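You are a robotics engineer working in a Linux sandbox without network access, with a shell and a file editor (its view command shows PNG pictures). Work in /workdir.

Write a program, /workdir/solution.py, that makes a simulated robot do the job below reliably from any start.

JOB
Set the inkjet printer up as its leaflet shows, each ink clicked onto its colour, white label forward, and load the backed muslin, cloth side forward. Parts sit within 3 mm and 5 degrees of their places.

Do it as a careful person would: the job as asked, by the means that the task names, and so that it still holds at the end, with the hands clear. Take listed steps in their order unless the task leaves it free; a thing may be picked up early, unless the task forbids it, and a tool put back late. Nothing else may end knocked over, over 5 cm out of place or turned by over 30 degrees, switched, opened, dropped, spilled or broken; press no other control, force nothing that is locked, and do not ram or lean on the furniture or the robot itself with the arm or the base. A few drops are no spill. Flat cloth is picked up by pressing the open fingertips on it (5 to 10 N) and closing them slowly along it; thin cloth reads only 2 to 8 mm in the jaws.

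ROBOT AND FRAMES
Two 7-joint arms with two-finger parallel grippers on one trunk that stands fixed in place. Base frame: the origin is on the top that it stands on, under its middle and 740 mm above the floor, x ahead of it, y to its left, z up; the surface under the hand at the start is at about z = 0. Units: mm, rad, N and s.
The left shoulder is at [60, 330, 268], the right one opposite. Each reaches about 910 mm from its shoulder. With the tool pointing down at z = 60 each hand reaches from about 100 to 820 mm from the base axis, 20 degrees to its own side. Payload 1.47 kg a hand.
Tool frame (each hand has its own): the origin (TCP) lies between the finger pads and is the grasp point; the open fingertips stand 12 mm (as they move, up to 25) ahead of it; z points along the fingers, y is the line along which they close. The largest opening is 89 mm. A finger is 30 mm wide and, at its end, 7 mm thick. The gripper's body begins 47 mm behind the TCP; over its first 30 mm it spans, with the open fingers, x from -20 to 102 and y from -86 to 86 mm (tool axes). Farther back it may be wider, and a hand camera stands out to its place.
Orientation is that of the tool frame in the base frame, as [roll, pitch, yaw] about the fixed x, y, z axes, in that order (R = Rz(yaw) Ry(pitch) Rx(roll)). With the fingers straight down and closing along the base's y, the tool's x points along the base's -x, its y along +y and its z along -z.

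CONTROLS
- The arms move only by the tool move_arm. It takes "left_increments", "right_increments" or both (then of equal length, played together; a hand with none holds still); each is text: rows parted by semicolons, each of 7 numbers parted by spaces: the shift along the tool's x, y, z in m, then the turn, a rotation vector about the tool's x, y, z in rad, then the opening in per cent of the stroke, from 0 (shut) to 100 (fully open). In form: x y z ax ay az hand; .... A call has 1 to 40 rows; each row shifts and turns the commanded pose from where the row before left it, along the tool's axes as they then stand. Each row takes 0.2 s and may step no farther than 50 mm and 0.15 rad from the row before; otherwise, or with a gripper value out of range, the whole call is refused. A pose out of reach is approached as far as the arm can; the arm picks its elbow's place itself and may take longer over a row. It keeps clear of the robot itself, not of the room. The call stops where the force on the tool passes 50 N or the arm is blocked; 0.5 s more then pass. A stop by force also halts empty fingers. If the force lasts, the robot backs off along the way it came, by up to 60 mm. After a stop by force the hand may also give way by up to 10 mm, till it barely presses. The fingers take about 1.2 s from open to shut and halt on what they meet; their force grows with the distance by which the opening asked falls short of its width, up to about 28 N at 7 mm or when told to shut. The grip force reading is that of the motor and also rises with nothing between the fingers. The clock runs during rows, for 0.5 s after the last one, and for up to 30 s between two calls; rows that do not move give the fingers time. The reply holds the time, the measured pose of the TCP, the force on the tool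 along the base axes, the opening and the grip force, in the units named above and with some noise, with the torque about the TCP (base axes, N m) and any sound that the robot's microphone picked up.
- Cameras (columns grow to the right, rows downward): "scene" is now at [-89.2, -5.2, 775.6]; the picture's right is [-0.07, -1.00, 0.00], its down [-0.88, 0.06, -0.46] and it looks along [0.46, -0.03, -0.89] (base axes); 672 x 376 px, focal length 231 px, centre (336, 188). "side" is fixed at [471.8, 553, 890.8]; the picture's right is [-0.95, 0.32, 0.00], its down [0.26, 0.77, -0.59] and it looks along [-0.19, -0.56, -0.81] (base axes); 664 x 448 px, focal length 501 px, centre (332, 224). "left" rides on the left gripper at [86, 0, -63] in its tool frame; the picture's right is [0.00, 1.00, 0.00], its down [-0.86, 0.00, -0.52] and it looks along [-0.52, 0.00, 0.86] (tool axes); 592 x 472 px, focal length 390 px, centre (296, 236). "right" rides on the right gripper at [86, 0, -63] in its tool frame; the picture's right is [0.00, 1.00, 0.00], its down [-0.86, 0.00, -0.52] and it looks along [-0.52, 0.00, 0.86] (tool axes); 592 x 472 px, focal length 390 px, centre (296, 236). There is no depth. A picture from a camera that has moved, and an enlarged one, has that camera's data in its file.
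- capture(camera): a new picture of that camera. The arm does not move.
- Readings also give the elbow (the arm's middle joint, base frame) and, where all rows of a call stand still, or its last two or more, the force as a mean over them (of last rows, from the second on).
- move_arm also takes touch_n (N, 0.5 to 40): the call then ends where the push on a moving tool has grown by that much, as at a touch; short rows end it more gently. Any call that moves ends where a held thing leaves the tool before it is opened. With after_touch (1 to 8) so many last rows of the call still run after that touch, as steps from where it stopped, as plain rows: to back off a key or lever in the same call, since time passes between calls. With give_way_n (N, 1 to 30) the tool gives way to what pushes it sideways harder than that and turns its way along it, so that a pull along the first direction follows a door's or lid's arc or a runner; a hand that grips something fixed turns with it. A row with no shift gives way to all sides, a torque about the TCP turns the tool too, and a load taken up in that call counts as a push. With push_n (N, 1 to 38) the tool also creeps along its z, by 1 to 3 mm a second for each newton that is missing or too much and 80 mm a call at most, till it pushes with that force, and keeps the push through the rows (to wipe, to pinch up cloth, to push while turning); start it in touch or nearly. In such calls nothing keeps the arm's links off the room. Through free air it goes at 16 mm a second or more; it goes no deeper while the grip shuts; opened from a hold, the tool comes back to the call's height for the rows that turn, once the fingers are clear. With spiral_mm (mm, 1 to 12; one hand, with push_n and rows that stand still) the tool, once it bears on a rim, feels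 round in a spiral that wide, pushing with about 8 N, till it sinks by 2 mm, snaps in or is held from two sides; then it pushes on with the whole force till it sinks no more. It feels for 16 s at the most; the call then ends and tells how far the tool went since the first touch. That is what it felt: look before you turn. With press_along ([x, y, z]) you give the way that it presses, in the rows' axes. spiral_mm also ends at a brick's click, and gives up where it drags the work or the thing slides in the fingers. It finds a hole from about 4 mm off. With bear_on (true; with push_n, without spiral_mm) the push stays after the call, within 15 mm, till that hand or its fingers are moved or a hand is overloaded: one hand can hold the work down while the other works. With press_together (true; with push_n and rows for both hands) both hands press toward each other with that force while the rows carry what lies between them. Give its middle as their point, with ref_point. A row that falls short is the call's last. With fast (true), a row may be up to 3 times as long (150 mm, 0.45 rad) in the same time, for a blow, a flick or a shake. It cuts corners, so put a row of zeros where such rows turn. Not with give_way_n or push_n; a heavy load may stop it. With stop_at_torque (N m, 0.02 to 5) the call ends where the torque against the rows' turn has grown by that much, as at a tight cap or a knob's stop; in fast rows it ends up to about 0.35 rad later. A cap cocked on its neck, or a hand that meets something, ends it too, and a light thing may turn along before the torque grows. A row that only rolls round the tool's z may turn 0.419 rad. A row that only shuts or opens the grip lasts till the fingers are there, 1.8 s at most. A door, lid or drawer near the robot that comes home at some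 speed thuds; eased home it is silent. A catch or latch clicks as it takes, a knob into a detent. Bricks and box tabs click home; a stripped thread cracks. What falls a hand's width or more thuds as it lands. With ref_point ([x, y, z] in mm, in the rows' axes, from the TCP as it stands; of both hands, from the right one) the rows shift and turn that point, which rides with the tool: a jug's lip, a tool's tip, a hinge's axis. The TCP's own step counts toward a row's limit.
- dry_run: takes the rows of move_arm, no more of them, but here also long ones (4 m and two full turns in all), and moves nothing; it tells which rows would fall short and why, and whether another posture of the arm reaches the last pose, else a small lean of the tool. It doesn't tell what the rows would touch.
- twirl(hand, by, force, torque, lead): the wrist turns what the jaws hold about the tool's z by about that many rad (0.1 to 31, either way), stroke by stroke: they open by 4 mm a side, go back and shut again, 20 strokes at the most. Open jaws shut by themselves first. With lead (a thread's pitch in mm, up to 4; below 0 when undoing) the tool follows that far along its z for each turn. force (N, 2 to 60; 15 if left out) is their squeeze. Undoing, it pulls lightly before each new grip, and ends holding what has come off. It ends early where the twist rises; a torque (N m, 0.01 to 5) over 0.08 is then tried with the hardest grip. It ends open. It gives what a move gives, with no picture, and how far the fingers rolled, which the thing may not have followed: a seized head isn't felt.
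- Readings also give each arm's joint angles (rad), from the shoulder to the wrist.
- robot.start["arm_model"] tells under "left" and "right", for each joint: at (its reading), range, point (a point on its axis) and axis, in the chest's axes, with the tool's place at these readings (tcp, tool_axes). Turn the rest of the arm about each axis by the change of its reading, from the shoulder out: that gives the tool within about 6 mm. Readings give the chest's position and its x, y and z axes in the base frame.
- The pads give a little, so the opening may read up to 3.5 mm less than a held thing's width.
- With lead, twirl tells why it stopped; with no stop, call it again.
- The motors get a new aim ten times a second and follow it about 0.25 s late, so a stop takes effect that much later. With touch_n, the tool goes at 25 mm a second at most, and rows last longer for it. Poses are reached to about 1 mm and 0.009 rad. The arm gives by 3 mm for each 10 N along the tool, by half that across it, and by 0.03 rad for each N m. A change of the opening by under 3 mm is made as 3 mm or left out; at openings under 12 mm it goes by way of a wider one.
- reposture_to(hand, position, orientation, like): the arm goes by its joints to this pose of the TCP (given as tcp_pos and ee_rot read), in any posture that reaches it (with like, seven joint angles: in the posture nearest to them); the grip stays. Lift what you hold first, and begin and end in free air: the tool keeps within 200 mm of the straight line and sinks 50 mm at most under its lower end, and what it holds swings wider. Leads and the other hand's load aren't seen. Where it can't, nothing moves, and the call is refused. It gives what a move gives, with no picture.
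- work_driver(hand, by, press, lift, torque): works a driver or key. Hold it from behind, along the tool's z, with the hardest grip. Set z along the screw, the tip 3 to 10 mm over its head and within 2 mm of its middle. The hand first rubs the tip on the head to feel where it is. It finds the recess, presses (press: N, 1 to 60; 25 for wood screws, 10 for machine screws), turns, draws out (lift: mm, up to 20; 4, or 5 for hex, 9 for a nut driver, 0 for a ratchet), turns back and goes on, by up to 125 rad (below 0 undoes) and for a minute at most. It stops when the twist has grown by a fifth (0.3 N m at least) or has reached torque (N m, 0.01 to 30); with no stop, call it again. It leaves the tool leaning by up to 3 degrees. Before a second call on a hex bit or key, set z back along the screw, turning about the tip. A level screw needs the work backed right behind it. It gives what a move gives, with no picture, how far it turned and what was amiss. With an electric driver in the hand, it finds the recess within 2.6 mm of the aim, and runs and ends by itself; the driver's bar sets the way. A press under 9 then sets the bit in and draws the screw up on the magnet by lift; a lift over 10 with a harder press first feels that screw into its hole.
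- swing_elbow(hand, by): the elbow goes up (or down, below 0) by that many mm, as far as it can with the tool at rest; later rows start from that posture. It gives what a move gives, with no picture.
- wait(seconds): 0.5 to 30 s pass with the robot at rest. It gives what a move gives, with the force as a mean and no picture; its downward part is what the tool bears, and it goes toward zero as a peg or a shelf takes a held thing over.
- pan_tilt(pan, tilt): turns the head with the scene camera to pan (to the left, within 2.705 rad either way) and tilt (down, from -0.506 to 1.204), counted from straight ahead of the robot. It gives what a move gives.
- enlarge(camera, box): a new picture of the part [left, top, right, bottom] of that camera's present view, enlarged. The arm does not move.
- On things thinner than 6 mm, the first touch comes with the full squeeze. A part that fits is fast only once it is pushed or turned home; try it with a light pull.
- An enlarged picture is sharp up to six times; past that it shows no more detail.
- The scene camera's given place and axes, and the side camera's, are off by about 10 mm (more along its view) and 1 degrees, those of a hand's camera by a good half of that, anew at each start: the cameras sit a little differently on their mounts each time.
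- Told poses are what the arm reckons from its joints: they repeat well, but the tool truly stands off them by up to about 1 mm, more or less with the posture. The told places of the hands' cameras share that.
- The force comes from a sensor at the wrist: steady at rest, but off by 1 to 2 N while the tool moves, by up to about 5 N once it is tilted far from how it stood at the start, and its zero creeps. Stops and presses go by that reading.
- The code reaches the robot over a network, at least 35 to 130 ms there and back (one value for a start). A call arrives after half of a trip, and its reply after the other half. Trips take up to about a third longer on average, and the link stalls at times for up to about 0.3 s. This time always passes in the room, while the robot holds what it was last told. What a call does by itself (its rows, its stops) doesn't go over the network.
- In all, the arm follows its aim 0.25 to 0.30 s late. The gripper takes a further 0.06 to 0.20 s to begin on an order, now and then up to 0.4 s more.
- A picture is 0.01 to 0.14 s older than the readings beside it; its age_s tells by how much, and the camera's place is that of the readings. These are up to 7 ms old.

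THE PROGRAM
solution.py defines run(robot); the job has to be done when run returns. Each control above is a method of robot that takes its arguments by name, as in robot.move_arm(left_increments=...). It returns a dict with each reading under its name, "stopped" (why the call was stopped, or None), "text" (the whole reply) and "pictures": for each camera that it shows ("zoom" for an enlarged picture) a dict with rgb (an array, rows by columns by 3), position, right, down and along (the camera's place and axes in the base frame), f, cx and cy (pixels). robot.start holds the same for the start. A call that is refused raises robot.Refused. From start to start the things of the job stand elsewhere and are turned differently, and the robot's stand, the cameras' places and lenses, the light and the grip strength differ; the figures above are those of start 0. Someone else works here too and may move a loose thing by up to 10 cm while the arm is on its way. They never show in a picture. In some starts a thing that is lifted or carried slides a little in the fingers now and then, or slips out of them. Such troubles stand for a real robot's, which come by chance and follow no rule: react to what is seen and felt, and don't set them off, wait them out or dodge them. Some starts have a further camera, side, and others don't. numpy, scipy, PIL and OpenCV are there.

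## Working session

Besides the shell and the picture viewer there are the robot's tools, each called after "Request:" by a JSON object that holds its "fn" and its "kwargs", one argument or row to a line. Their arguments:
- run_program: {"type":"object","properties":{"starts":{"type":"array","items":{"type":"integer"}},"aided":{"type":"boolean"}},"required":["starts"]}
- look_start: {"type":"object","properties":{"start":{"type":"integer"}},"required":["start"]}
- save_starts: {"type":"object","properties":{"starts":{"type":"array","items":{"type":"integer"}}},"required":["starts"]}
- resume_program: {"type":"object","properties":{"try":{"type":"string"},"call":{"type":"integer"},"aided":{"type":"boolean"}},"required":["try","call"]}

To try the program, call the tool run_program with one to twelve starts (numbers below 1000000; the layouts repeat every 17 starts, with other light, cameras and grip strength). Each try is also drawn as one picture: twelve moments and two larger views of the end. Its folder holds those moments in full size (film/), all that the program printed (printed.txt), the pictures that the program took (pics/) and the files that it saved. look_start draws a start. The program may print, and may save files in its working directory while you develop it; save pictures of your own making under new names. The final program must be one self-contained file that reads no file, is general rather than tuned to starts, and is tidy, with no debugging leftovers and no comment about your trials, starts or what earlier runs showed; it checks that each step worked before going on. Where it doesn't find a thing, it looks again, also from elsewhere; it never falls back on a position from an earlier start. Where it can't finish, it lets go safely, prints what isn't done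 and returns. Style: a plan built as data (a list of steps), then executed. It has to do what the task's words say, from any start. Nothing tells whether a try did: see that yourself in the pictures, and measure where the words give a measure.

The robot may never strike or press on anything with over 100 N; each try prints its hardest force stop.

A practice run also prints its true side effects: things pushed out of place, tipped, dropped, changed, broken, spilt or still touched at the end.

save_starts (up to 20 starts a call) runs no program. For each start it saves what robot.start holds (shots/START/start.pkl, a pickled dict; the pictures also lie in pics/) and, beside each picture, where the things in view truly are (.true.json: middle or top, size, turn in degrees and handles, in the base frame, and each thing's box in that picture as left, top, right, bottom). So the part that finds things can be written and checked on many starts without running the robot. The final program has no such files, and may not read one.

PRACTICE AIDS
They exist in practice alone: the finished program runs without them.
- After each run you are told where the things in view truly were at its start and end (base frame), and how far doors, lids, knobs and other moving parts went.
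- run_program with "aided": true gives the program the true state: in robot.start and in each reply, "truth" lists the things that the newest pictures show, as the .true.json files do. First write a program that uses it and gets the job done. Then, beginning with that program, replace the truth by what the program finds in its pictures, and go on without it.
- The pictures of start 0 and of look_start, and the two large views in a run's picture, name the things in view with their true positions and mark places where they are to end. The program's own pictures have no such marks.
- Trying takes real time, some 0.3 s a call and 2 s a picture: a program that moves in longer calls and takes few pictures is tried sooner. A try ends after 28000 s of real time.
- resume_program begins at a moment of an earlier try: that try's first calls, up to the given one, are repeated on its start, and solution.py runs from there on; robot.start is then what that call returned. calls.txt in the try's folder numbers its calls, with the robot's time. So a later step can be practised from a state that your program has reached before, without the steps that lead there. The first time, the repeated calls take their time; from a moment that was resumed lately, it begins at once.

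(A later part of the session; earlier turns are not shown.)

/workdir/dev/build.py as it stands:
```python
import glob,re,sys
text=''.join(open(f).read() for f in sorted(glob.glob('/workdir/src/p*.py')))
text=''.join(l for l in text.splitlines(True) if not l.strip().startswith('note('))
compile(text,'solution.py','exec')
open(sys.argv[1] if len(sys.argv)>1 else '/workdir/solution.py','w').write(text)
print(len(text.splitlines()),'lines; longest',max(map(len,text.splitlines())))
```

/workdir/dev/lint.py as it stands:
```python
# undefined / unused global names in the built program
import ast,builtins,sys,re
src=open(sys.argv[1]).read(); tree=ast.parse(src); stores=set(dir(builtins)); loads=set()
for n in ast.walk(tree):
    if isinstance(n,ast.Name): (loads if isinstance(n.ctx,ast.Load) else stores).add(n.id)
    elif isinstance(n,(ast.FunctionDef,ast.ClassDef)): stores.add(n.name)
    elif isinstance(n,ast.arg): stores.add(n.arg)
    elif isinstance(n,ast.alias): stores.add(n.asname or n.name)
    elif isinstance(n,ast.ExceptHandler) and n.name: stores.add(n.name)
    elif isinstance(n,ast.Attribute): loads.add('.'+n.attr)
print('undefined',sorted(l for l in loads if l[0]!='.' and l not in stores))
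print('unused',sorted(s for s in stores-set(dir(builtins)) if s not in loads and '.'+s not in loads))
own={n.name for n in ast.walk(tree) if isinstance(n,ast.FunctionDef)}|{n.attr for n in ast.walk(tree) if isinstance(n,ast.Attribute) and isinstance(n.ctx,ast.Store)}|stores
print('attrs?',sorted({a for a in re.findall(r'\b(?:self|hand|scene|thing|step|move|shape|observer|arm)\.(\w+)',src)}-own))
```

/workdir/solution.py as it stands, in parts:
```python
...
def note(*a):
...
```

```bash
cd /workdir && ls && cat dev/plan.sh && wc -l src/*
```

```text
dev
pics
runs
shots
solution.py
src
start0
view
export OMP_NUM_THREADS=1 OPENBLAS_NUM_THREADS=1; cd /workdir; (python3 dev/t_plan.py 0 1 2 3 4 5 6 7 8 > /tmp/a.txt 2>&1 &  python3 dev/t_plan.py 9 10 11 12 13 14 15 16 > /tmp/b.txt 2>&1; wait); cat /tmp/a.txt /tmp/b.txt
   151 src/p1_geometry.py
   139 src/p2_arm.py
   299 src/p3_shapes.py
   369 src/p4_vision.py
   275 src/p5_scene.py
   319 src/p6_hand.py
   299 src/p7_looking.py
   185 src/p8_plan.py
   341 src/p9_job.py
  2377 total
```

```bash
cd /workdir && cp solution.py /tmp/solution_038_debug.py && time sh dev/plan.sh | tail -40
```

```text
0: feed:R3 wast:r4>R1 prin:L1 blac:L0 grey:L0 blue:r5>L0 pink:r14>r5>L0 yell:R1 red :r10>r6>L0 cove:R0 shee:L1 musl:R0  17s
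1: feed:R3 wast:L0 prin:R1 blac:R0 grey:l9>r12>r9>L1 blue:R0 pink:r9>r5>R0 yell:r5>R0 red :r9>r5>R0 cove:L0 shee:L1 musl:L0  23s
2: feed:R3 wast:R0 prin:L1 blac:L0 grey:r14>r6>R1 blue:L0 pink:R2 yell:r10>r5>R0 red :r9>r5>L0 cove:R0 shee:L1 musl:L0  19s
3: feed:L3 wast:L0 prin:R1 blac:R0 grey:r5>R1 blue:r9>R0 pink:r7>R0 yell:dragl2>r9>r6>R0 red :r5>R0 cove:L0 shee:L1 musl:L0  24s
4: feed:R3 wast:R0 prin:L1 blac:r11>r7>R1 grey:r9>R1 blue:L0 pink:r6>R1 yell:r10>r6>R0 red :r7>R1 cove:R0 shee:L1 musl:L0  19s
5: feed:L3 wast:L1 prin:L1 blac:r8>r5>L0 grey:L4 blue:r9>r5>L0 pink:r6>L0 yell:r9>r5>L0 red :r10>r5>R0 cove:R0 shee:L1 musl:L0  27s
6: feed:R3 wast:R2 prin:R2 blac:r3>L0 grey:r4>L0 blue:r9>r5>R1 pink:r7>R1 yell:r5>R1 red :r9>r6>R2 cove:L0 shee:R1 musl:R0  22s
7: feed:R3 wast:L2 prin:R3 blac:r7>L0 grey:r10>r5>L0 blue:L0 pink:r5>L0 yell:r8>r5>R0 red :l11>r5>R0 cove:L1 shee:L1 musl:L0  26s
8: feed:L3 wast:L0 prin:R1 blac:R0 grey:l9>l5>R0 blue:L1 pink:r11>r7>R0 yell:r11>L0 red :r10>r5>R0 cove:R0 shee:L1 musl:L0  25s
9: feed:R3 wast:L0 prin:L1 blac:L0 grey:r10>r5>L0 blue:r6>L0 pink:r12>r5>L0 yell:r6>L0 red :r6>L0 cove:R1 shee:L1 musl:L0  15s
10: feed:L3 wast:R1 prin:L1 blac:L0 grey:r13>L0 blue:L0 pink:r10>r6>L0 yell:r11>r7>L0 red :l13>r12>r7>L0 cove:R0 shee:L1 musl:L0  29s
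11: feed:L3 wast:R5 prin:L1 blac:l7>l4>R0 grey:r7>L0 blue:r7>L0 yell:dragl4>l9>l4>L0 red :r10>r6>L0 cove:R0 shee:L1 musl:L0  21s
12: feed:R3 wast:L0 prin:L1 blac:L0 grey:r17>r8>R0 blue:L0 pink:r12>r6>R1 yell:r7>L0 red :r10>r5>R0 cove:R0 shee:L1 musl:R0  25s
13: feed:R3 wast:R1 prin:R1 blac:r9>r5>L0 grey:r9>r5>R0 blue:r9>r6>R0 pink:r6>R0 yell:r10>r6>R0 red :r11>r6>R0 cove:R0 shee:L1 musl:R0  37s
14: feed:R3 wast:R0 prin:L1 blac:L0 grey:r10>R0 blue:r6>R0 pink:r10>r6>R2 yell:r6>R1 red :r17>r6>L0 cove:R0 shee:L1 musl:L0  24s
15: feed:R3 wast:R1 prin:L1 blac:L0 grey:r4>R1 blue:r12>r7>L0 pink:r13>r6>R0 yell:r12>r7>L0 red :dragr3>r10>r7>L0 cove:R0 shee:L1 musl:L0  41s
16: feed:R3 wast:R0 prin:L1 blac:r9>r6>R0 grey:r17>r7>R0 blue:L0 pink:r5>R0 yell:r11>r6>R0 red :r5>L0 cove:R0 shee:L1 musl:L0  27s
real	3m40.451s
user	6m53.380s
sys	0m3.689s
```

```bash
cd /workdir && cat src/p8_plan.py src/p9_job.py
```

```text
# ---------------------------------------------------------------- the plan

INKS = {'black': (0.2, 0.2, 0.21), 'grey': (0.58, 0.6, 0.64), 'blue': (0.2, 0.66, 0.95),
        'pink': (0.88, 0.3, 0.62), 'yellow': (1.02, 0.9, 0.15), 'red': (0.82, 0.27, 0.19)}


@dataclass(eq=False)
class Step:
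    """One thing to put in its seat. Steps with the same number in the leaflet may come in any order.

    seat, ends: where the thing goes in its host's axes, and the ways round that it may go.
    depth: how far it goes down past the seat's rim; drop: how far over the seat it is let go.
    play: the steps in which the hand feels for the seat; slack: how far short a touch may end its way down.
    second_eye: whether the other hand looks at it before it goes in.
    lean: how it is leant before it is let go; tolerance: how far off it may be seen, in mm and degrees.
    """
    number: int
    name: str
    shape: Shape
    seat: tuple
    depth: float
    host: Shape = PRINTER
    ends: tuple = EITHER_END[:1]
    drop: float = 0.3
    play: tuple = (1.0, 1.0)
    slack: float = 4.0
    second_eye: bool = False
    ink: str = None
    lean: np.ndarray = None
    tolerance: tuple = (2.8, 4.5)


PLAN = [
    Step(2, 'feed roller', ROLLER, (0, 22, 66), depth=14),
    Step(3, 'waste pad', PAD, (72, -36, 56), depth=20, ends=EITHER_END),
    Step(4, 'print head', HEAD, (-35, -36, 48), depth=12),
    *[Step(5, f'{ink} ink', CARTRIDGE, (x, 0, 14), depth=17, host=HEAD, drop=11, play=(1, 1.5), slack=1.5, ink=ink)
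      for ink, x in zip(INKS, SLOTS)],
    Step(6, 'cover', COVER, (0, -17, 100.5), depth=4, ends=EITHER_END, play=(0.5, 0.5), slack=1.2, second_eye=True),
    Step(7, 'sheet support', SUPPORT, (0, 84, 121), depth=27, ends=EITHER_END, play=(2, 2), second_eye=True),
    Step(8, 'muslin sheet', SHEET, (0, 64, 124), depth=45, ends=SHEET.idle_turns, drop=1.0, play=(2, 1.5),
         second_eye=True, lean=shift(0, 1.3, -74) @ turn('x', -0.6) @ shift(z=74), tolerance=(4.5, 2.25)),
]


# ---------------------------------------------------------------- choosing moves

FAIR_COST, DEAR_COST = 12, 24


@dataclass
class Move:
    """A hand takes a thing with a grip and brings it to a goal."""
    hand: Hand
    thing: Thing
    grip: Grip
    goal: np.ndarray
    cost: float

    @property
    def first_tool(self):
        return self.thing.pose @ self.grip.entry.pose

    @property
    def last_tool(self):
        return self.goal @ self.grip.pose


def cheapest_in(costs, hand, thing, grips, goals):
    """A list of the best move in a table of costs by goal and grip; empty if none can be made."""
    goal, grip = np.unravel_index(costs.argmin(), costs.shape)
    return [Move(hand, thing, grips[grip], goals[goal], costs.min())] if np.isfinite(costs.min()) else []


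def cheapest(moves):
    return min(moves, key=lambda move: move.cost, default=None)


class Planner:
    """Chooses hands, grips and resting places, and remembers those that ended in trouble."""

    def __init__(self, scene, hands):
        self.scene, self.hands, self.setbacks = scene, hands, []

    def costs(self, hand, thing, poses, grips, margin=APPROACH):
        """The cost of each grip (columns) on the thing at each pose (rows)."""
        tools = (np.reshape(poses, (-1, 1, 4, 4)) @ np.array([grip.pose for grip in grips])).reshape(-1, 4, 4)
        obstacles = self.scene.solids([thing]) + hand.other.arm.column
        costs = hand.costs(tools, list(grips) * len(poses), margin, obstacles)
        for failed_hand, failed, penalty in self.setbacks:
            costs[(np.abs(tools - failed) < [0.2, 0.2, 0.2, 15]).all((1, 2)) & (failed_hand is hand)] += penalty
        return costs.reshape(len(poses), len(grips))

    def picks(self, hand, thing, grips):
        """The cost of taking the thing as it lies with each grip."""
        return self.costs(hand, thing, [thing.pose], [grip.entry for grip in grips])[0]

    @contextlib.contextmanager
    def trying(self, hand, tool):
        """Make a tool pose dearer for later plans if going there ends in trouble."""
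        try:
            yield
        except Trouble as trouble:
            self.setbacks.append((hand, tool, 25 if isinstance(trouble, OutOfReach) else 4))
            raise

    def vetted(self, plan, *arguments):
        """The best move of a kind for which the robot itself knows the postures; None if there is none."""
        for _ in range(8):
            move = plan(*arguments)
            if not move:
                break
            move.hand.other.park()
            barred = [tool for tool in (move.first_tool, move.last_tool) if not move.hand.can_reach(tool)]
            note('plan', plan.__name__, move.hand.name, move.cost, move.first_tool, move.last_tool, 'BARRED' * len(barred), 'cock %d' % move.grip.cock * bool(move.grip.cock))
            if not barred:
                return move
            self.setbacks += [(move.hand, tool, math.inf) for tool in barred]
        return None

    def rests(self, hand, thing, sides, shunned=NOTHING):
        """The poses in which a thing may be stood on free spots, with each of the sides up."""
        places = self.scene.free_places(thing, hand.arm.foot, shunned)
        return [shift(*place) @ shift(z=thing.shape.height(side)) @ turn('z', yaw) @ side
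                for place, side, yaw in itertools.product(places, sides, range(0, 360, 30))]

    def seating(self, thing, step):
        """The best move of a thing straight into its seat; None if there is none."""
        goals, grips = [shift(z=step.drop) @ seat for seat in self.scene.seats(step)], thing.shape.seating_grips
        releases = {hand: self.costs(hand, thing, goals, grips, RELEASE) for hand in self.hands.values()}
        if np.isinf(list(releases.values())).all():
            self.scene.doubt_all()
            raise Trouble(f'no hand has room at the seat of the {step.name}')
        return cheapest(move for hand, costs in releases.items()
                        for move in cheapest_in(self.picks(hand, thing, grips) + costs, hand, thing, grips, goals))

    def regrasp(self, thing, shunned=NOTHING):
        """The first of the cheapest chain of moves between free spots that leaves a thing ready to be seated."""
        shape, moves = thing.shape, []
        makeshift = np.array([grip.makeshift for grip in shape.grips])
        for hand in nearest_first(self.hands, thing.pose[:3, 3]):
            picks = self.picks(hand, thing, shape.grips)
            worthwhile = makeshift & (picks < picks[~makeshift].min() + MAKESHIFT_COST)
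            spare = [k for k in np.argsort(picks) if worthwhile[k]]
            chosen = [*np.flatnonzero(~makeshift), *spare[::len(spare) // 40 + 1]]
            grips, picks = [shape.grips[k] for k in chosen], picks[chosen]
            for sides in (shape.sides[:1], shape.sides) if np.isfinite(picks).any() else ():
                rests = [rest for rest in self.rests(hand, thing, sides, shunned) if max(apart(rest, thing.pose)) > 20]
                if not rests or any(move.cost < FAIR_COST for move in moves):
                    break
                costs = self.costs(hand, thing, rests, grips) + 1
                ahead = costs[:, np.less(chosen, len(shape.seating_grips))].min(1, keepdims=True)
                for _ in range(2):
                    ahead = np.minimum(ahead, (costs + (costs + ahead).min(0)).min(1, keepdims=True))
                moves += cheapest_in(picks + costs + ahead, hand, thing, grips, rests)
        return cheapest(moves)

    def _slides(self, thing):
        """The poses to which a thing can be slid without meeting anything."""
        obstacles = sum((hand.arm.column for hand in self.hands.values()), self.scene.solids([thing]))
        lifted, goals = shift(z=1.5) @ thing.pose, []
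        for angle, length in itertools.product(np.radians(range(0, 360, 30)), (30, 60)):
            way = length * np.array([math.cos(angle), math.sin(angle)])
            path = np.array([shift(*share * way) for share in (0, 0.2, 0.5, 1)])
            room = thing.shape.solid.at(path @ lifted).clearance(obstacles)
            if room.min() > min(room[0], 1) - 0.2 and room[-1] > 1:
                goals.append(path[-1] @ thing.pose)
        return goals

    def drag(self, thing):
        """A slide of a low thing under the shut fingertips, to where a grip fits it; None if there is none."""
        goals, moves = self._slides(thing), []
        if not goals or thing.shape.height(thing.pose) > 12:
            return None
        top = inverse(thing.pose) @ shift(*thing.pose[:2, 3], carry(thing.pose, thing.shape.corners)[:, 2].max() + 3)
        grips = [Grip(top @ turn('z', yaw) @ turn('y', 180 + lean) @ shift(15 * np.sign(lean), 0, -tip_reach(0)), 0)
                 for yaw in range(0, 360, 15) for lean in (-45, -30, -15, 0, 15, 30)]
        ordinary = [grip for grip in thing.shape.grips if not grip.makeshift]
        ahead = np.min([self.costs(hand, thing, goals, ordinary) for hand in self.hands.values()], (0, 2))
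        for hand in self.hands.values():
            costs = self.picks(hand, thing, grips) + self.costs(hand, thing, goals, grips) + ahead[:, None]
            moves += cheapest_in(costs, hand, thing, grips, goals)
        return cheapest(moves)


# ---------------------------------------------------------------- handling

class Insertion:
    """Lowers what a hand holds into its seat. Where it lands on a rim, the hand feels beside that, then looks again."""

    def __init__(self, observer, hand, step, end):
        self.observer, self.scene, self.hand, self.step, self.end = observer, observer.scene, hand, step, end
        self.over_rim = step.depth - step.drop + 4

    def tool(self, offset=(0, 0), height=0.0, lean=np.eye(4)):
        """The tool's pose that has the thing so many steps beside its seat and so high over it."""
        step = self.step
        beside = shift(*np.multiply(offset, step.play), step.drop + height)
        return self.scene.host(step).pose @ shift(*step.seat) @ beside @ lean @ self.end @ inverse(self.hand.hold)

    @property
    def height(self):
        return self.hand.pose[2, 3] - self.tool()[2, 3]

    def _come_down(self, twice):
        """Bring the thing to just over the rim, by the sight of one hand or of both."""
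        self.observer.check_hold_and_seats(self.hand, twice)
        self.hand.align(self.tool(height=HOVER))
        if self.hand.feel_to(self.tool(height=self.over_rim + 3), step=4.0):
            self.hand.rise()
            self.scene.doubt_all()
            raise Trouble(f'something is in the way of the {self.step.name}')
        if not twice:
            self.observer.check_hold_and_seats(self.hand, twice)

    def _probe(self, offset):
        self.hand.align(self.tool(offset, self.over_rim))
        self.hand.feel_to(self.tool(offset), 4.0, 1.0)
        note('insert', offset, self.height, untwist(inverse(self.scene.seats(self.step)[0]) @ self.hand.held.pose), self.hand.reading[self.hand.name + '_contact_force'])
        return self.height

    def _feel_in(self, attempt):
        """Feel round for the seat: the offset at which the thing went deepest, and whether it is in."""
        untried, heights, best = list(itertools.product(range(-2, 3), repeat=2)), {}, (0, 0)
        slack = self.step.slack
        while len(heights) < 5 + 4 * attempt and heights.get(best, math.inf) > slack:
            offset = min(untried, key=lambda offset: math.dist(offset, best) + 0.01 * abs(offset[1]))
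            untried.remove(offset)
            heights[offset] = self._probe(offset)
            best = offset if heights[offset] < heights[best] - 1 or heights[offset] <= slack else best
        if not self.step.ink or heights[best] >= 3.5:
            return best, heights[best] <= slack
        if best != offset:
            self._probe(best)
        self.hand.feel_to(shift(z=-15) @ self.hand.pose, 32.0, 1.0)
        note('wedge', self.height, self.hand.reading[self.hand.name + '_contact_force'], self.hand.reading['stopped'])
        return best, self.height <= (0.5 if attempt else -1)

    def carry_out(self):
        hand, step = self.hand, self.step
        hand.hover(self.tool())
        for attempt in range(3):
            self._come_down(twice=step.second_eye or attempt > 0)
            offset, is_in = self._feel_in(attempt)
            if is_in:
                break
            hand.glide(self.tool(offset, self.over_rim + 3), 5.0)
            hand.glide(self.tool(height=HOVER), 15.0)
        else:
            raise Trouble(f'the {step.name} does not go into its seat')
        if step.lean is not None:
            hand.align(self.tool(offset, 3, step.lean))
            hand.feel_to(self.tool(offset, -2.5, step.lean), 3.0, 1.0)
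            note('lean', untwist(inverse(self.scene.seats(step)[0]) @ hand.held.pose), hand.reading[hand.name + '_contact_force'], hand.reading['stopped'])
        hand.let_go()
        hand.rise()


class Handler:
    """Carries out moves, and checks each by touch and by sight."""

    def __init__(self, observer, planner):
        self.observer, self.planner, self.scene = observer, planner, observer.scene

    def approach(self, move):
        """Hover over a thing, see that it is still there, and feel down to the grip."""
        hand, thing = move.hand, move.thing
        hand.other.park()
        hand.open_to(move.grip.entry.opening(APPROACH))
        hand.hover(move.first_tool)
        self.observer.check_place(hand, thing)
        goal = move.first_tool
        hand.align(raised(goal, HOVER))
        if not hand.can_glide(goal):
            raise OutOfReach(f'the {hand.name} arm cannot come down to the {thing.name}')
        if hand.feel_to(goal, step=3.0):
            hand.feel_to(goal, 4.0)
        if apart(hand.pose, goal)[0] > 2.5:
            hand.rise()
            self.scene.doubt_all()
            raise Trouble(f'the fingers met something on their way to the {thing.name}')

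    def pick(self, move):
        with self.planner.trying(move.hand, move.first_tool):
            self.approach(move)
            taken = move.hand.take(move.thing, move.grip)
            move.hand.rise()
            if not taken:
                raise Trouble(f'the fingers missed the {move.thing.name}')

    def set_down(self, hand, goal, anyhow=False):
        """Stand the held thing on a free spot, or anyhow on whatever it meets there, and let go of it."""
        hand.hover(goal @ inverse(hand.hold))
        self.observer.check_hold(hand, [hand.snap()])
        tool = goal @ inverse(hand.hold)
        hand.align(shift(z=HOVER) @ tool)
        if not hand.feel_to(shift(z=8) @ tool, step=4.0):
            hand.feel_to(shift(z=-1) @ tool, 4.0, 1.0)
        note('down', hand.held, hand.held.pose, hand.pose[2, 3] - tool[2, 3])
        if hand.pose[2, 3] - tool[2, 3] > 5 and not anyhow:
            hand.rise()
            raise Trouble('the spot was not free')
        hand.let_go()
        hand.rise()

    def shift_over(self, move):
        """Pick a thing up and stand it on a free spot."""
        self.pick(move)
        with self.planner.trying(move.hand, move.last_tool):
            self.set_down(move.hand, move.goal)

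    def drag(self, move):
        """Bear lightly on a thing with the shut fingertips and slide it along."""
        hand, thing = move.hand, move.thing
        with self.planner.trying(hand, move.first_tool):
            self.approach(move)
        hand.open_to(0)
        if hand.feel_to(shift(z=-8) @ hand.pose, 4.0, 1.0):
            hand.feel_to(shift(*(move.goal - thing.pose)[:2, 3], -3.5) @ hand.pose, 25.0, 3.0)
            note('drag', hand.reading[hand.name + '_contact_force'])
            thing.pose = move.goal
        hand.rise()

    def seat(self, move, step):
        """Pick a thing up and put it in its seat."""
        end = step.ends[np.argmin([apart(seat, move.goal)[1] for seat in self.scene.seats(step)])]
        self.pick(move)
        with self.planner.trying(move.hand, move.last_tool):
            Insertion(self.observer, move.hand, step, end).carry_out()
        if step.ink:
            self.click(move.hand, move.thing, step)

    def click(self, hand, thing, step):
        """Press a cartridge home with the shut fingertips, and feel how high it then stands."""
        seat, grips = self.scene.seats(step)[0], pinch((0, 0, 20), 'x', 0)
        top = seat @ grips[self.planner.costs(hand, thing, [shift(z=4) @ seat], grips).argmin()].pose
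        if apart(hand.pose, top)[1] > 20 or apart(hand.pose, top)[0] > 100:
            hand.other.park()
            hand.hover(top)
        hand.open_to(0)
        hand.align(shift(z=22) @ top)
        for presses in range(3):
            hand.feel_to(shift(z=-4) @ top, 4.0, 1.0)
            height = hand.pose[2, 3] - top[2, 3]
            note('top', height, hand.reading[hand.name + '_contact_force'])
            if presses == 2 or not 2.2 < height < 14.5:
                break
            hand.feel_to(shift(z=-24) @ top, 33.0 + 7 * presses, 1.0, give_way_n=1)
            note('push', hand.pose[2, 3] - top[2, 3], hand.reading[hand.name + '_contact_force'])
            hand.glide(shift(z=16) @ top)
        hand.rise()
        thing.pose, thing.inspected, thing.clicked = shift(z=max(height, 0)) @ seat, False, abs(height) < 2.2

    def put_away(self, hand):
        """Set down what a hand holds, where it came from or else on a free spot."""
        thing, grip = hand.held, Grip(inverse(hand.hold), hand.grip.width)
        side = levelled(shift(*-thing.pose[:3, 3]) @ thing.pose)
        goals = self.planner.rests(hand, thing, [side])
        goals = [goals[k] for k in np.argsort(self.planner.costs(hand, thing, goals, [grip], RELEASE)[:, 0])[:2]]
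        for attempt, goal in enumerate([hand.source, *goals, hand.source]):
            if hand.held:
                with contextlib.suppress(Trouble):
                    self.set_down(hand, goal, anyhow=attempt > 1)


# ---------------------------------------------------------------- the job

MOVES_PER_STEP = 18


class Blocked(Trouble):
    """No grip fits a thing where it lies."""


def mismatch(tint, ink):
    """How unlike an ink's colour a tint is, allowing for some glare."""
    if tint is None:
        return 0.6
    return min(np.linalg.norm(np.log((tint + 0.1) / ((np.array(INKS[ink]) + glare) / (1 + glare) + 0.1))) + glare / 2
               for glare in (0, 0.1, 0.2, 0.35))


class Job:
    """Works through the plan. A step counts as done only once its thing is seen to sit in its seat."""

    def __init__(self, robot):
        self.scene = Scene([Thing('ink cartridge' if step.ink else step.name, step.shape) for step in PLAN])
        self.hands = {name: Hand(robot, name, self.scene) for name in HANDS}
        self.hands['left'].other, self.hands['right'].other = self.hands['right'], self.hands['left']
        self.observer, self.planner = Observer(self.scene, self.hands), Planner(self.scene, self.hands)
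        self.handler = Handler(self.observer, self.planner)
        self.undone, self.pressed = list(PLAN), set()

    def _match(self, step):
        things = [thing for thing in self.scene.loose if thing.shape is step.shape]
        if not step.ink:
            return things[0]
        inks = [other.ink for other in self.undone if other.ink]
        _, order = linear_sum_assignment([[mismatch(thing.tint, ink) for thing in things] for ink in inks])
        return things[order[inks.index(step.ink)]]

    def choose(self, step):
        """The thing for a step, after a close look at every loose thing whose place is in doubt."""
        for thing in self.scene.loose:
            if not thing.inspected:
                with contextlib.suppress(Trouble):
                    self.observer.locate(thing)
                thing.inspected = True
        if self._match(step).pose is None:
            self.observer.locate(self._match(step))
        thing = self._match(step)
        if thing.pose is None:
            raise Lost(f'the {step.name} was not found')
        return thing

    def _neighbours(self, thing, space, reach):
        """The other loose things within reach of a space, the nearest first."""
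        gaps = {other: space.clearance(other.solid, 2 * reach)
                for other in self.scene.loose if other is not thing and other.pose is not None}
        return sorted((other for other in gaps if gaps[other] < reach), key=gaps.get)

    def relocate(self, thing):
        """Stand or slide a thing to where a better grip fits it."""
        move = self.planner.vetted(self.planner.regrasp, thing)
        if not move:
            raise Blocked(thing)
        slide = move.cost > DEAR_COST and self.planner.vetted(self.planner.drag, thing)
        if slide and slide.cost < move.cost:
            self.handler.drag(slide)
        else:
            self.handler.shift_over(move)

    def free(self, thing):
        """Slide a thing that no grip fits into the open, or else move its nearest loose neighbour away."""
        move = self.planner.vetted(self.planner.drag, thing)
        if move:
            self.handler.drag(move)
            return
        for other in self._neighbours(thing, thing.solid, 60):
            move = self.planner.vetted(self.planner.regrasp, other, thing.solid.grown(50))
            if move:
                self.handler.shift_over(move)
                return
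        self.scene.doubt_all()
        raise Trouble(f'no grip fits the {thing.name} where it lies')

    def bring(self, thing, step):
        """Make one move that brings a thing toward its seat, or that clears the seat for it."""
        solid = step.shape.solid
        space = Boxes(solid.frames @ shift(z=20), solid.halves + [0, 0, 20]).at(self.scene.seats(step)[0])
        intruders = self._neighbours(thing, space, 1)
        ready = (thing.oriented or not thing.shape.sides) and not intruders
        move = ready and self.planner.vetted(self.planner.seating, thing, step)
        if move:
            self.handler.seat(move, step)
        else:
            self.relocate(intruders[0] if intruders else thing)

    def advance(self, step):
        """Bring a step nearer its end by one move; tell whether its thing is seen to sit in its seat."""
        thing = self.choose(step)
        seat = min(self.scene.seats(step), key=lambda seat: apart(seat, thing.pose)[1])
        *across, upward = thing.pose[:3, 3] - seat[:3, 3]
        note('advance', step.name, thing.tint, math.hypot(*across), upward, apart(seat, thing.pose)[1])
        in_line = thing.oriented and np.less((math.hypot(*across), apart(seat, thing.pose)[1]), step.tolerance).all()
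        if in_line and (thing.clicked if step.ink else upward < 2.8):
            thing.pose, thing.seat = seat, inverse(self.scene.printer.pose) @ seat
            return True
        if in_line and step.ink and upward < 15 and step not in self.pressed:
            self.pressed.add(step)
            self.handler.click(nearest_first(self.hands, thing.pose[:3, 3])[0], thing, step)
        else:
            self.pressed.discard(step)
            self.bring(thing, step)
        return False

    def work_through(self, steps):
        """Do steps of one number: first those whose things stand upright, last those whose things lie wedged."""
        moves, blocked = dict.fromkeys(steps, 0), 0
        with contextlib.suppress(Trouble):
            steps = sorted(steps, key=lambda step: self.choose(step).pose[2, 2] < 0.9)
        while steps:
            step = steps[0]
            moves[step] += 1
            if moves[step] > MOVES_PER_STEP:
                raise Trouble(f'the {step.name} could not be put in its seat')
            try:
                try:
                    if self.advance(step):
                        self.undone.remove(steps.pop(0))
                    blocked = 0
                except Blocked as block:
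                    blocked += 1
                    if blocked < len(steps):
                        steps.append(steps.pop(0))
                    else:
                        self.free(*block.args)
            except Trouble as trouble:
                print(f'{step.name}: {trouble}')
                moves[step] += 5 * isinstance(trouble, Lost)
                self.withdraw()
                if any(hand.held for hand in self.hands.values()):
                    raise
                self.observer.review(self.scene.printer.pose[:3, 3])

    def withdraw(self):
        """Empty both hands and take them out of the way; each gets a second turn once the other has moved."""
        for hand in self.hands.values():
            if hand.held:
                self.handler.put_away(hand)
        for hand in 2 * list(self.hands.values()):
            hand.park()


def run(robot):
    job = Job(robot)
    try:
        job.observer.explore()
        for _, steps in itertools.groupby(PLAN, key=lambda step: step.number):
            job.work_through(list(steps))
    except (Trouble, ValueError) as trouble:
        print(f'Stopped: {trouble}')
    job.withdraw()
    print('Not done: ' + ', '.join(step.name for step in job.undone) if job.undone else 'All steps are done.')
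```

```bash
cd /workdir && python3 dev/build.py && python3 dev/lint.py solution.py; wc -l solution.py; grep -c "note(" solution.py; cp solution.py /tmp/solution_tidy1.py; cp -r src /tmp/src_tidy1; cat dev/t_plan.py | head -60
```

```text
2354 lines; longest 120
undefined []
unused ['_', '__add__', '__init__', '__post_init__', 'run']
attrs? []
2354 solution.py
0
exec(open('/workdir/dev/off.py').read())
sys.path.insert(0,'/workdir/dev'); from lay import truth
def build(k,var=0):
    start=pickle.load(open(f'/workdir/shots/{k}/start.pkl','rb')); job=Job(type('R',(),dict(start=start,Refused=Exception))()); T=truth(k); sc=job.scene
    P=lambda n:shift(*T[n]['centre'])@turn('z',T[n].get('yaw',0))
    sc.printer.pose=upright(P('inkjet printer'),0)
    names=['feed roller','waste ink pad','print head']+[i+' ink cartridge' for i in INKS]+['printer cover','sheet support','backed muslin sheet']
    for t,n in zip(sc.things,names):
        t.true=n
        if n not in T: continue
        t.pose=P(n); t.oriented=t.inspected=True
        if T[n].get('tilt',0)>45: t.pose=t.pose@turn('z',90*(var%4))@turn('y',90)
    def tray(n,sh):
        c=[upright(P(n),0)@e@shift(0,-sh.on_tray[0][1],0) for e in EITHER_END]; return Thing('tray',TRAY,min(c,key=lambda p:p[0,3]))
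    sc.trays=[tray('feed roller',ROLLER),tray('sheet support' if 'sheet support' in T else 'backed muslin sheet',SUPPORT if 'sheet support' in T else SHEET)]
    x,y=sc.trays[0].pose[:2,3]
    sc.keep_out=Boxes.spanning((150, 900, -1300, y - 430, 0, 900), (-500, 900, -1300, y - 390, 0, 250),(-500, 900, -1300, y - 520, 0, 900))+Boxes.spanning((0, 200, -280, 280, 0, 320)).at(shift(x + 135, y) @ turn('y', 30))
    sc.map_holders()
    S=load(first_state('027_start33')); S.scene.fittings=NOTHING
    if not os.path.exists('/tmp/shirt.pkl'): S.scene.map_shirt(survey_pics(S,'027_start33')); pickle.dump((S.scene.shirt.frames,S.scene.shirt.halves),open('/tmp/shirt.pkl','wb'))
    sc.shirt=Boxes(*pickle.load(open('/tmp/shirt.pkl','rb'))).at(shift(*(np.array([x,y])-(335,-330))))
    return job
if __name__=='__main__':
  for k in map(int,sys.argv[1:]):
    job=build(k,k); out=f'{k}: '; t0=time.time(); todo=[(t,s) for t,s in zip(job.scene.things,PLAN) if t.pose is not None]; fails=0
    while todo and fails<8:
        t,s=todo.pop(0); o=''
        for n in range(5):
            m=job.planner.seating(t,s)
            if m: o+=f'{m.hand.name[0].upper()}{m.cost:.0f}'; break
            m=job.planner.regrasp(t)
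            d=(not m or m.cost>DEAR_COST) and job.planner.drag(t)
            if d and (not m or d.cost<m.cost): m=d; o+='drag'
            if not m: o+='X'; break
            o+=f'{m.hand.name[0]}{m.cost:.0f}>'; t.pose=m.goal
        out+=f'{s.name[:4]}:{o} '
        if o.endswith('X') and s.ink and fails<7: fails+=1; todo.insert(sum(bool(q[1].ink) for q in todo),(t,s)); fails+=2*(not todo[0][1].ink or todo[0][0] is t)
        else: t.pose=job.scene.seats(s)[0]; t.seat=np.eye(4)
    print(out,f'{time.time()-t0:.0f}s',flush=True)
```

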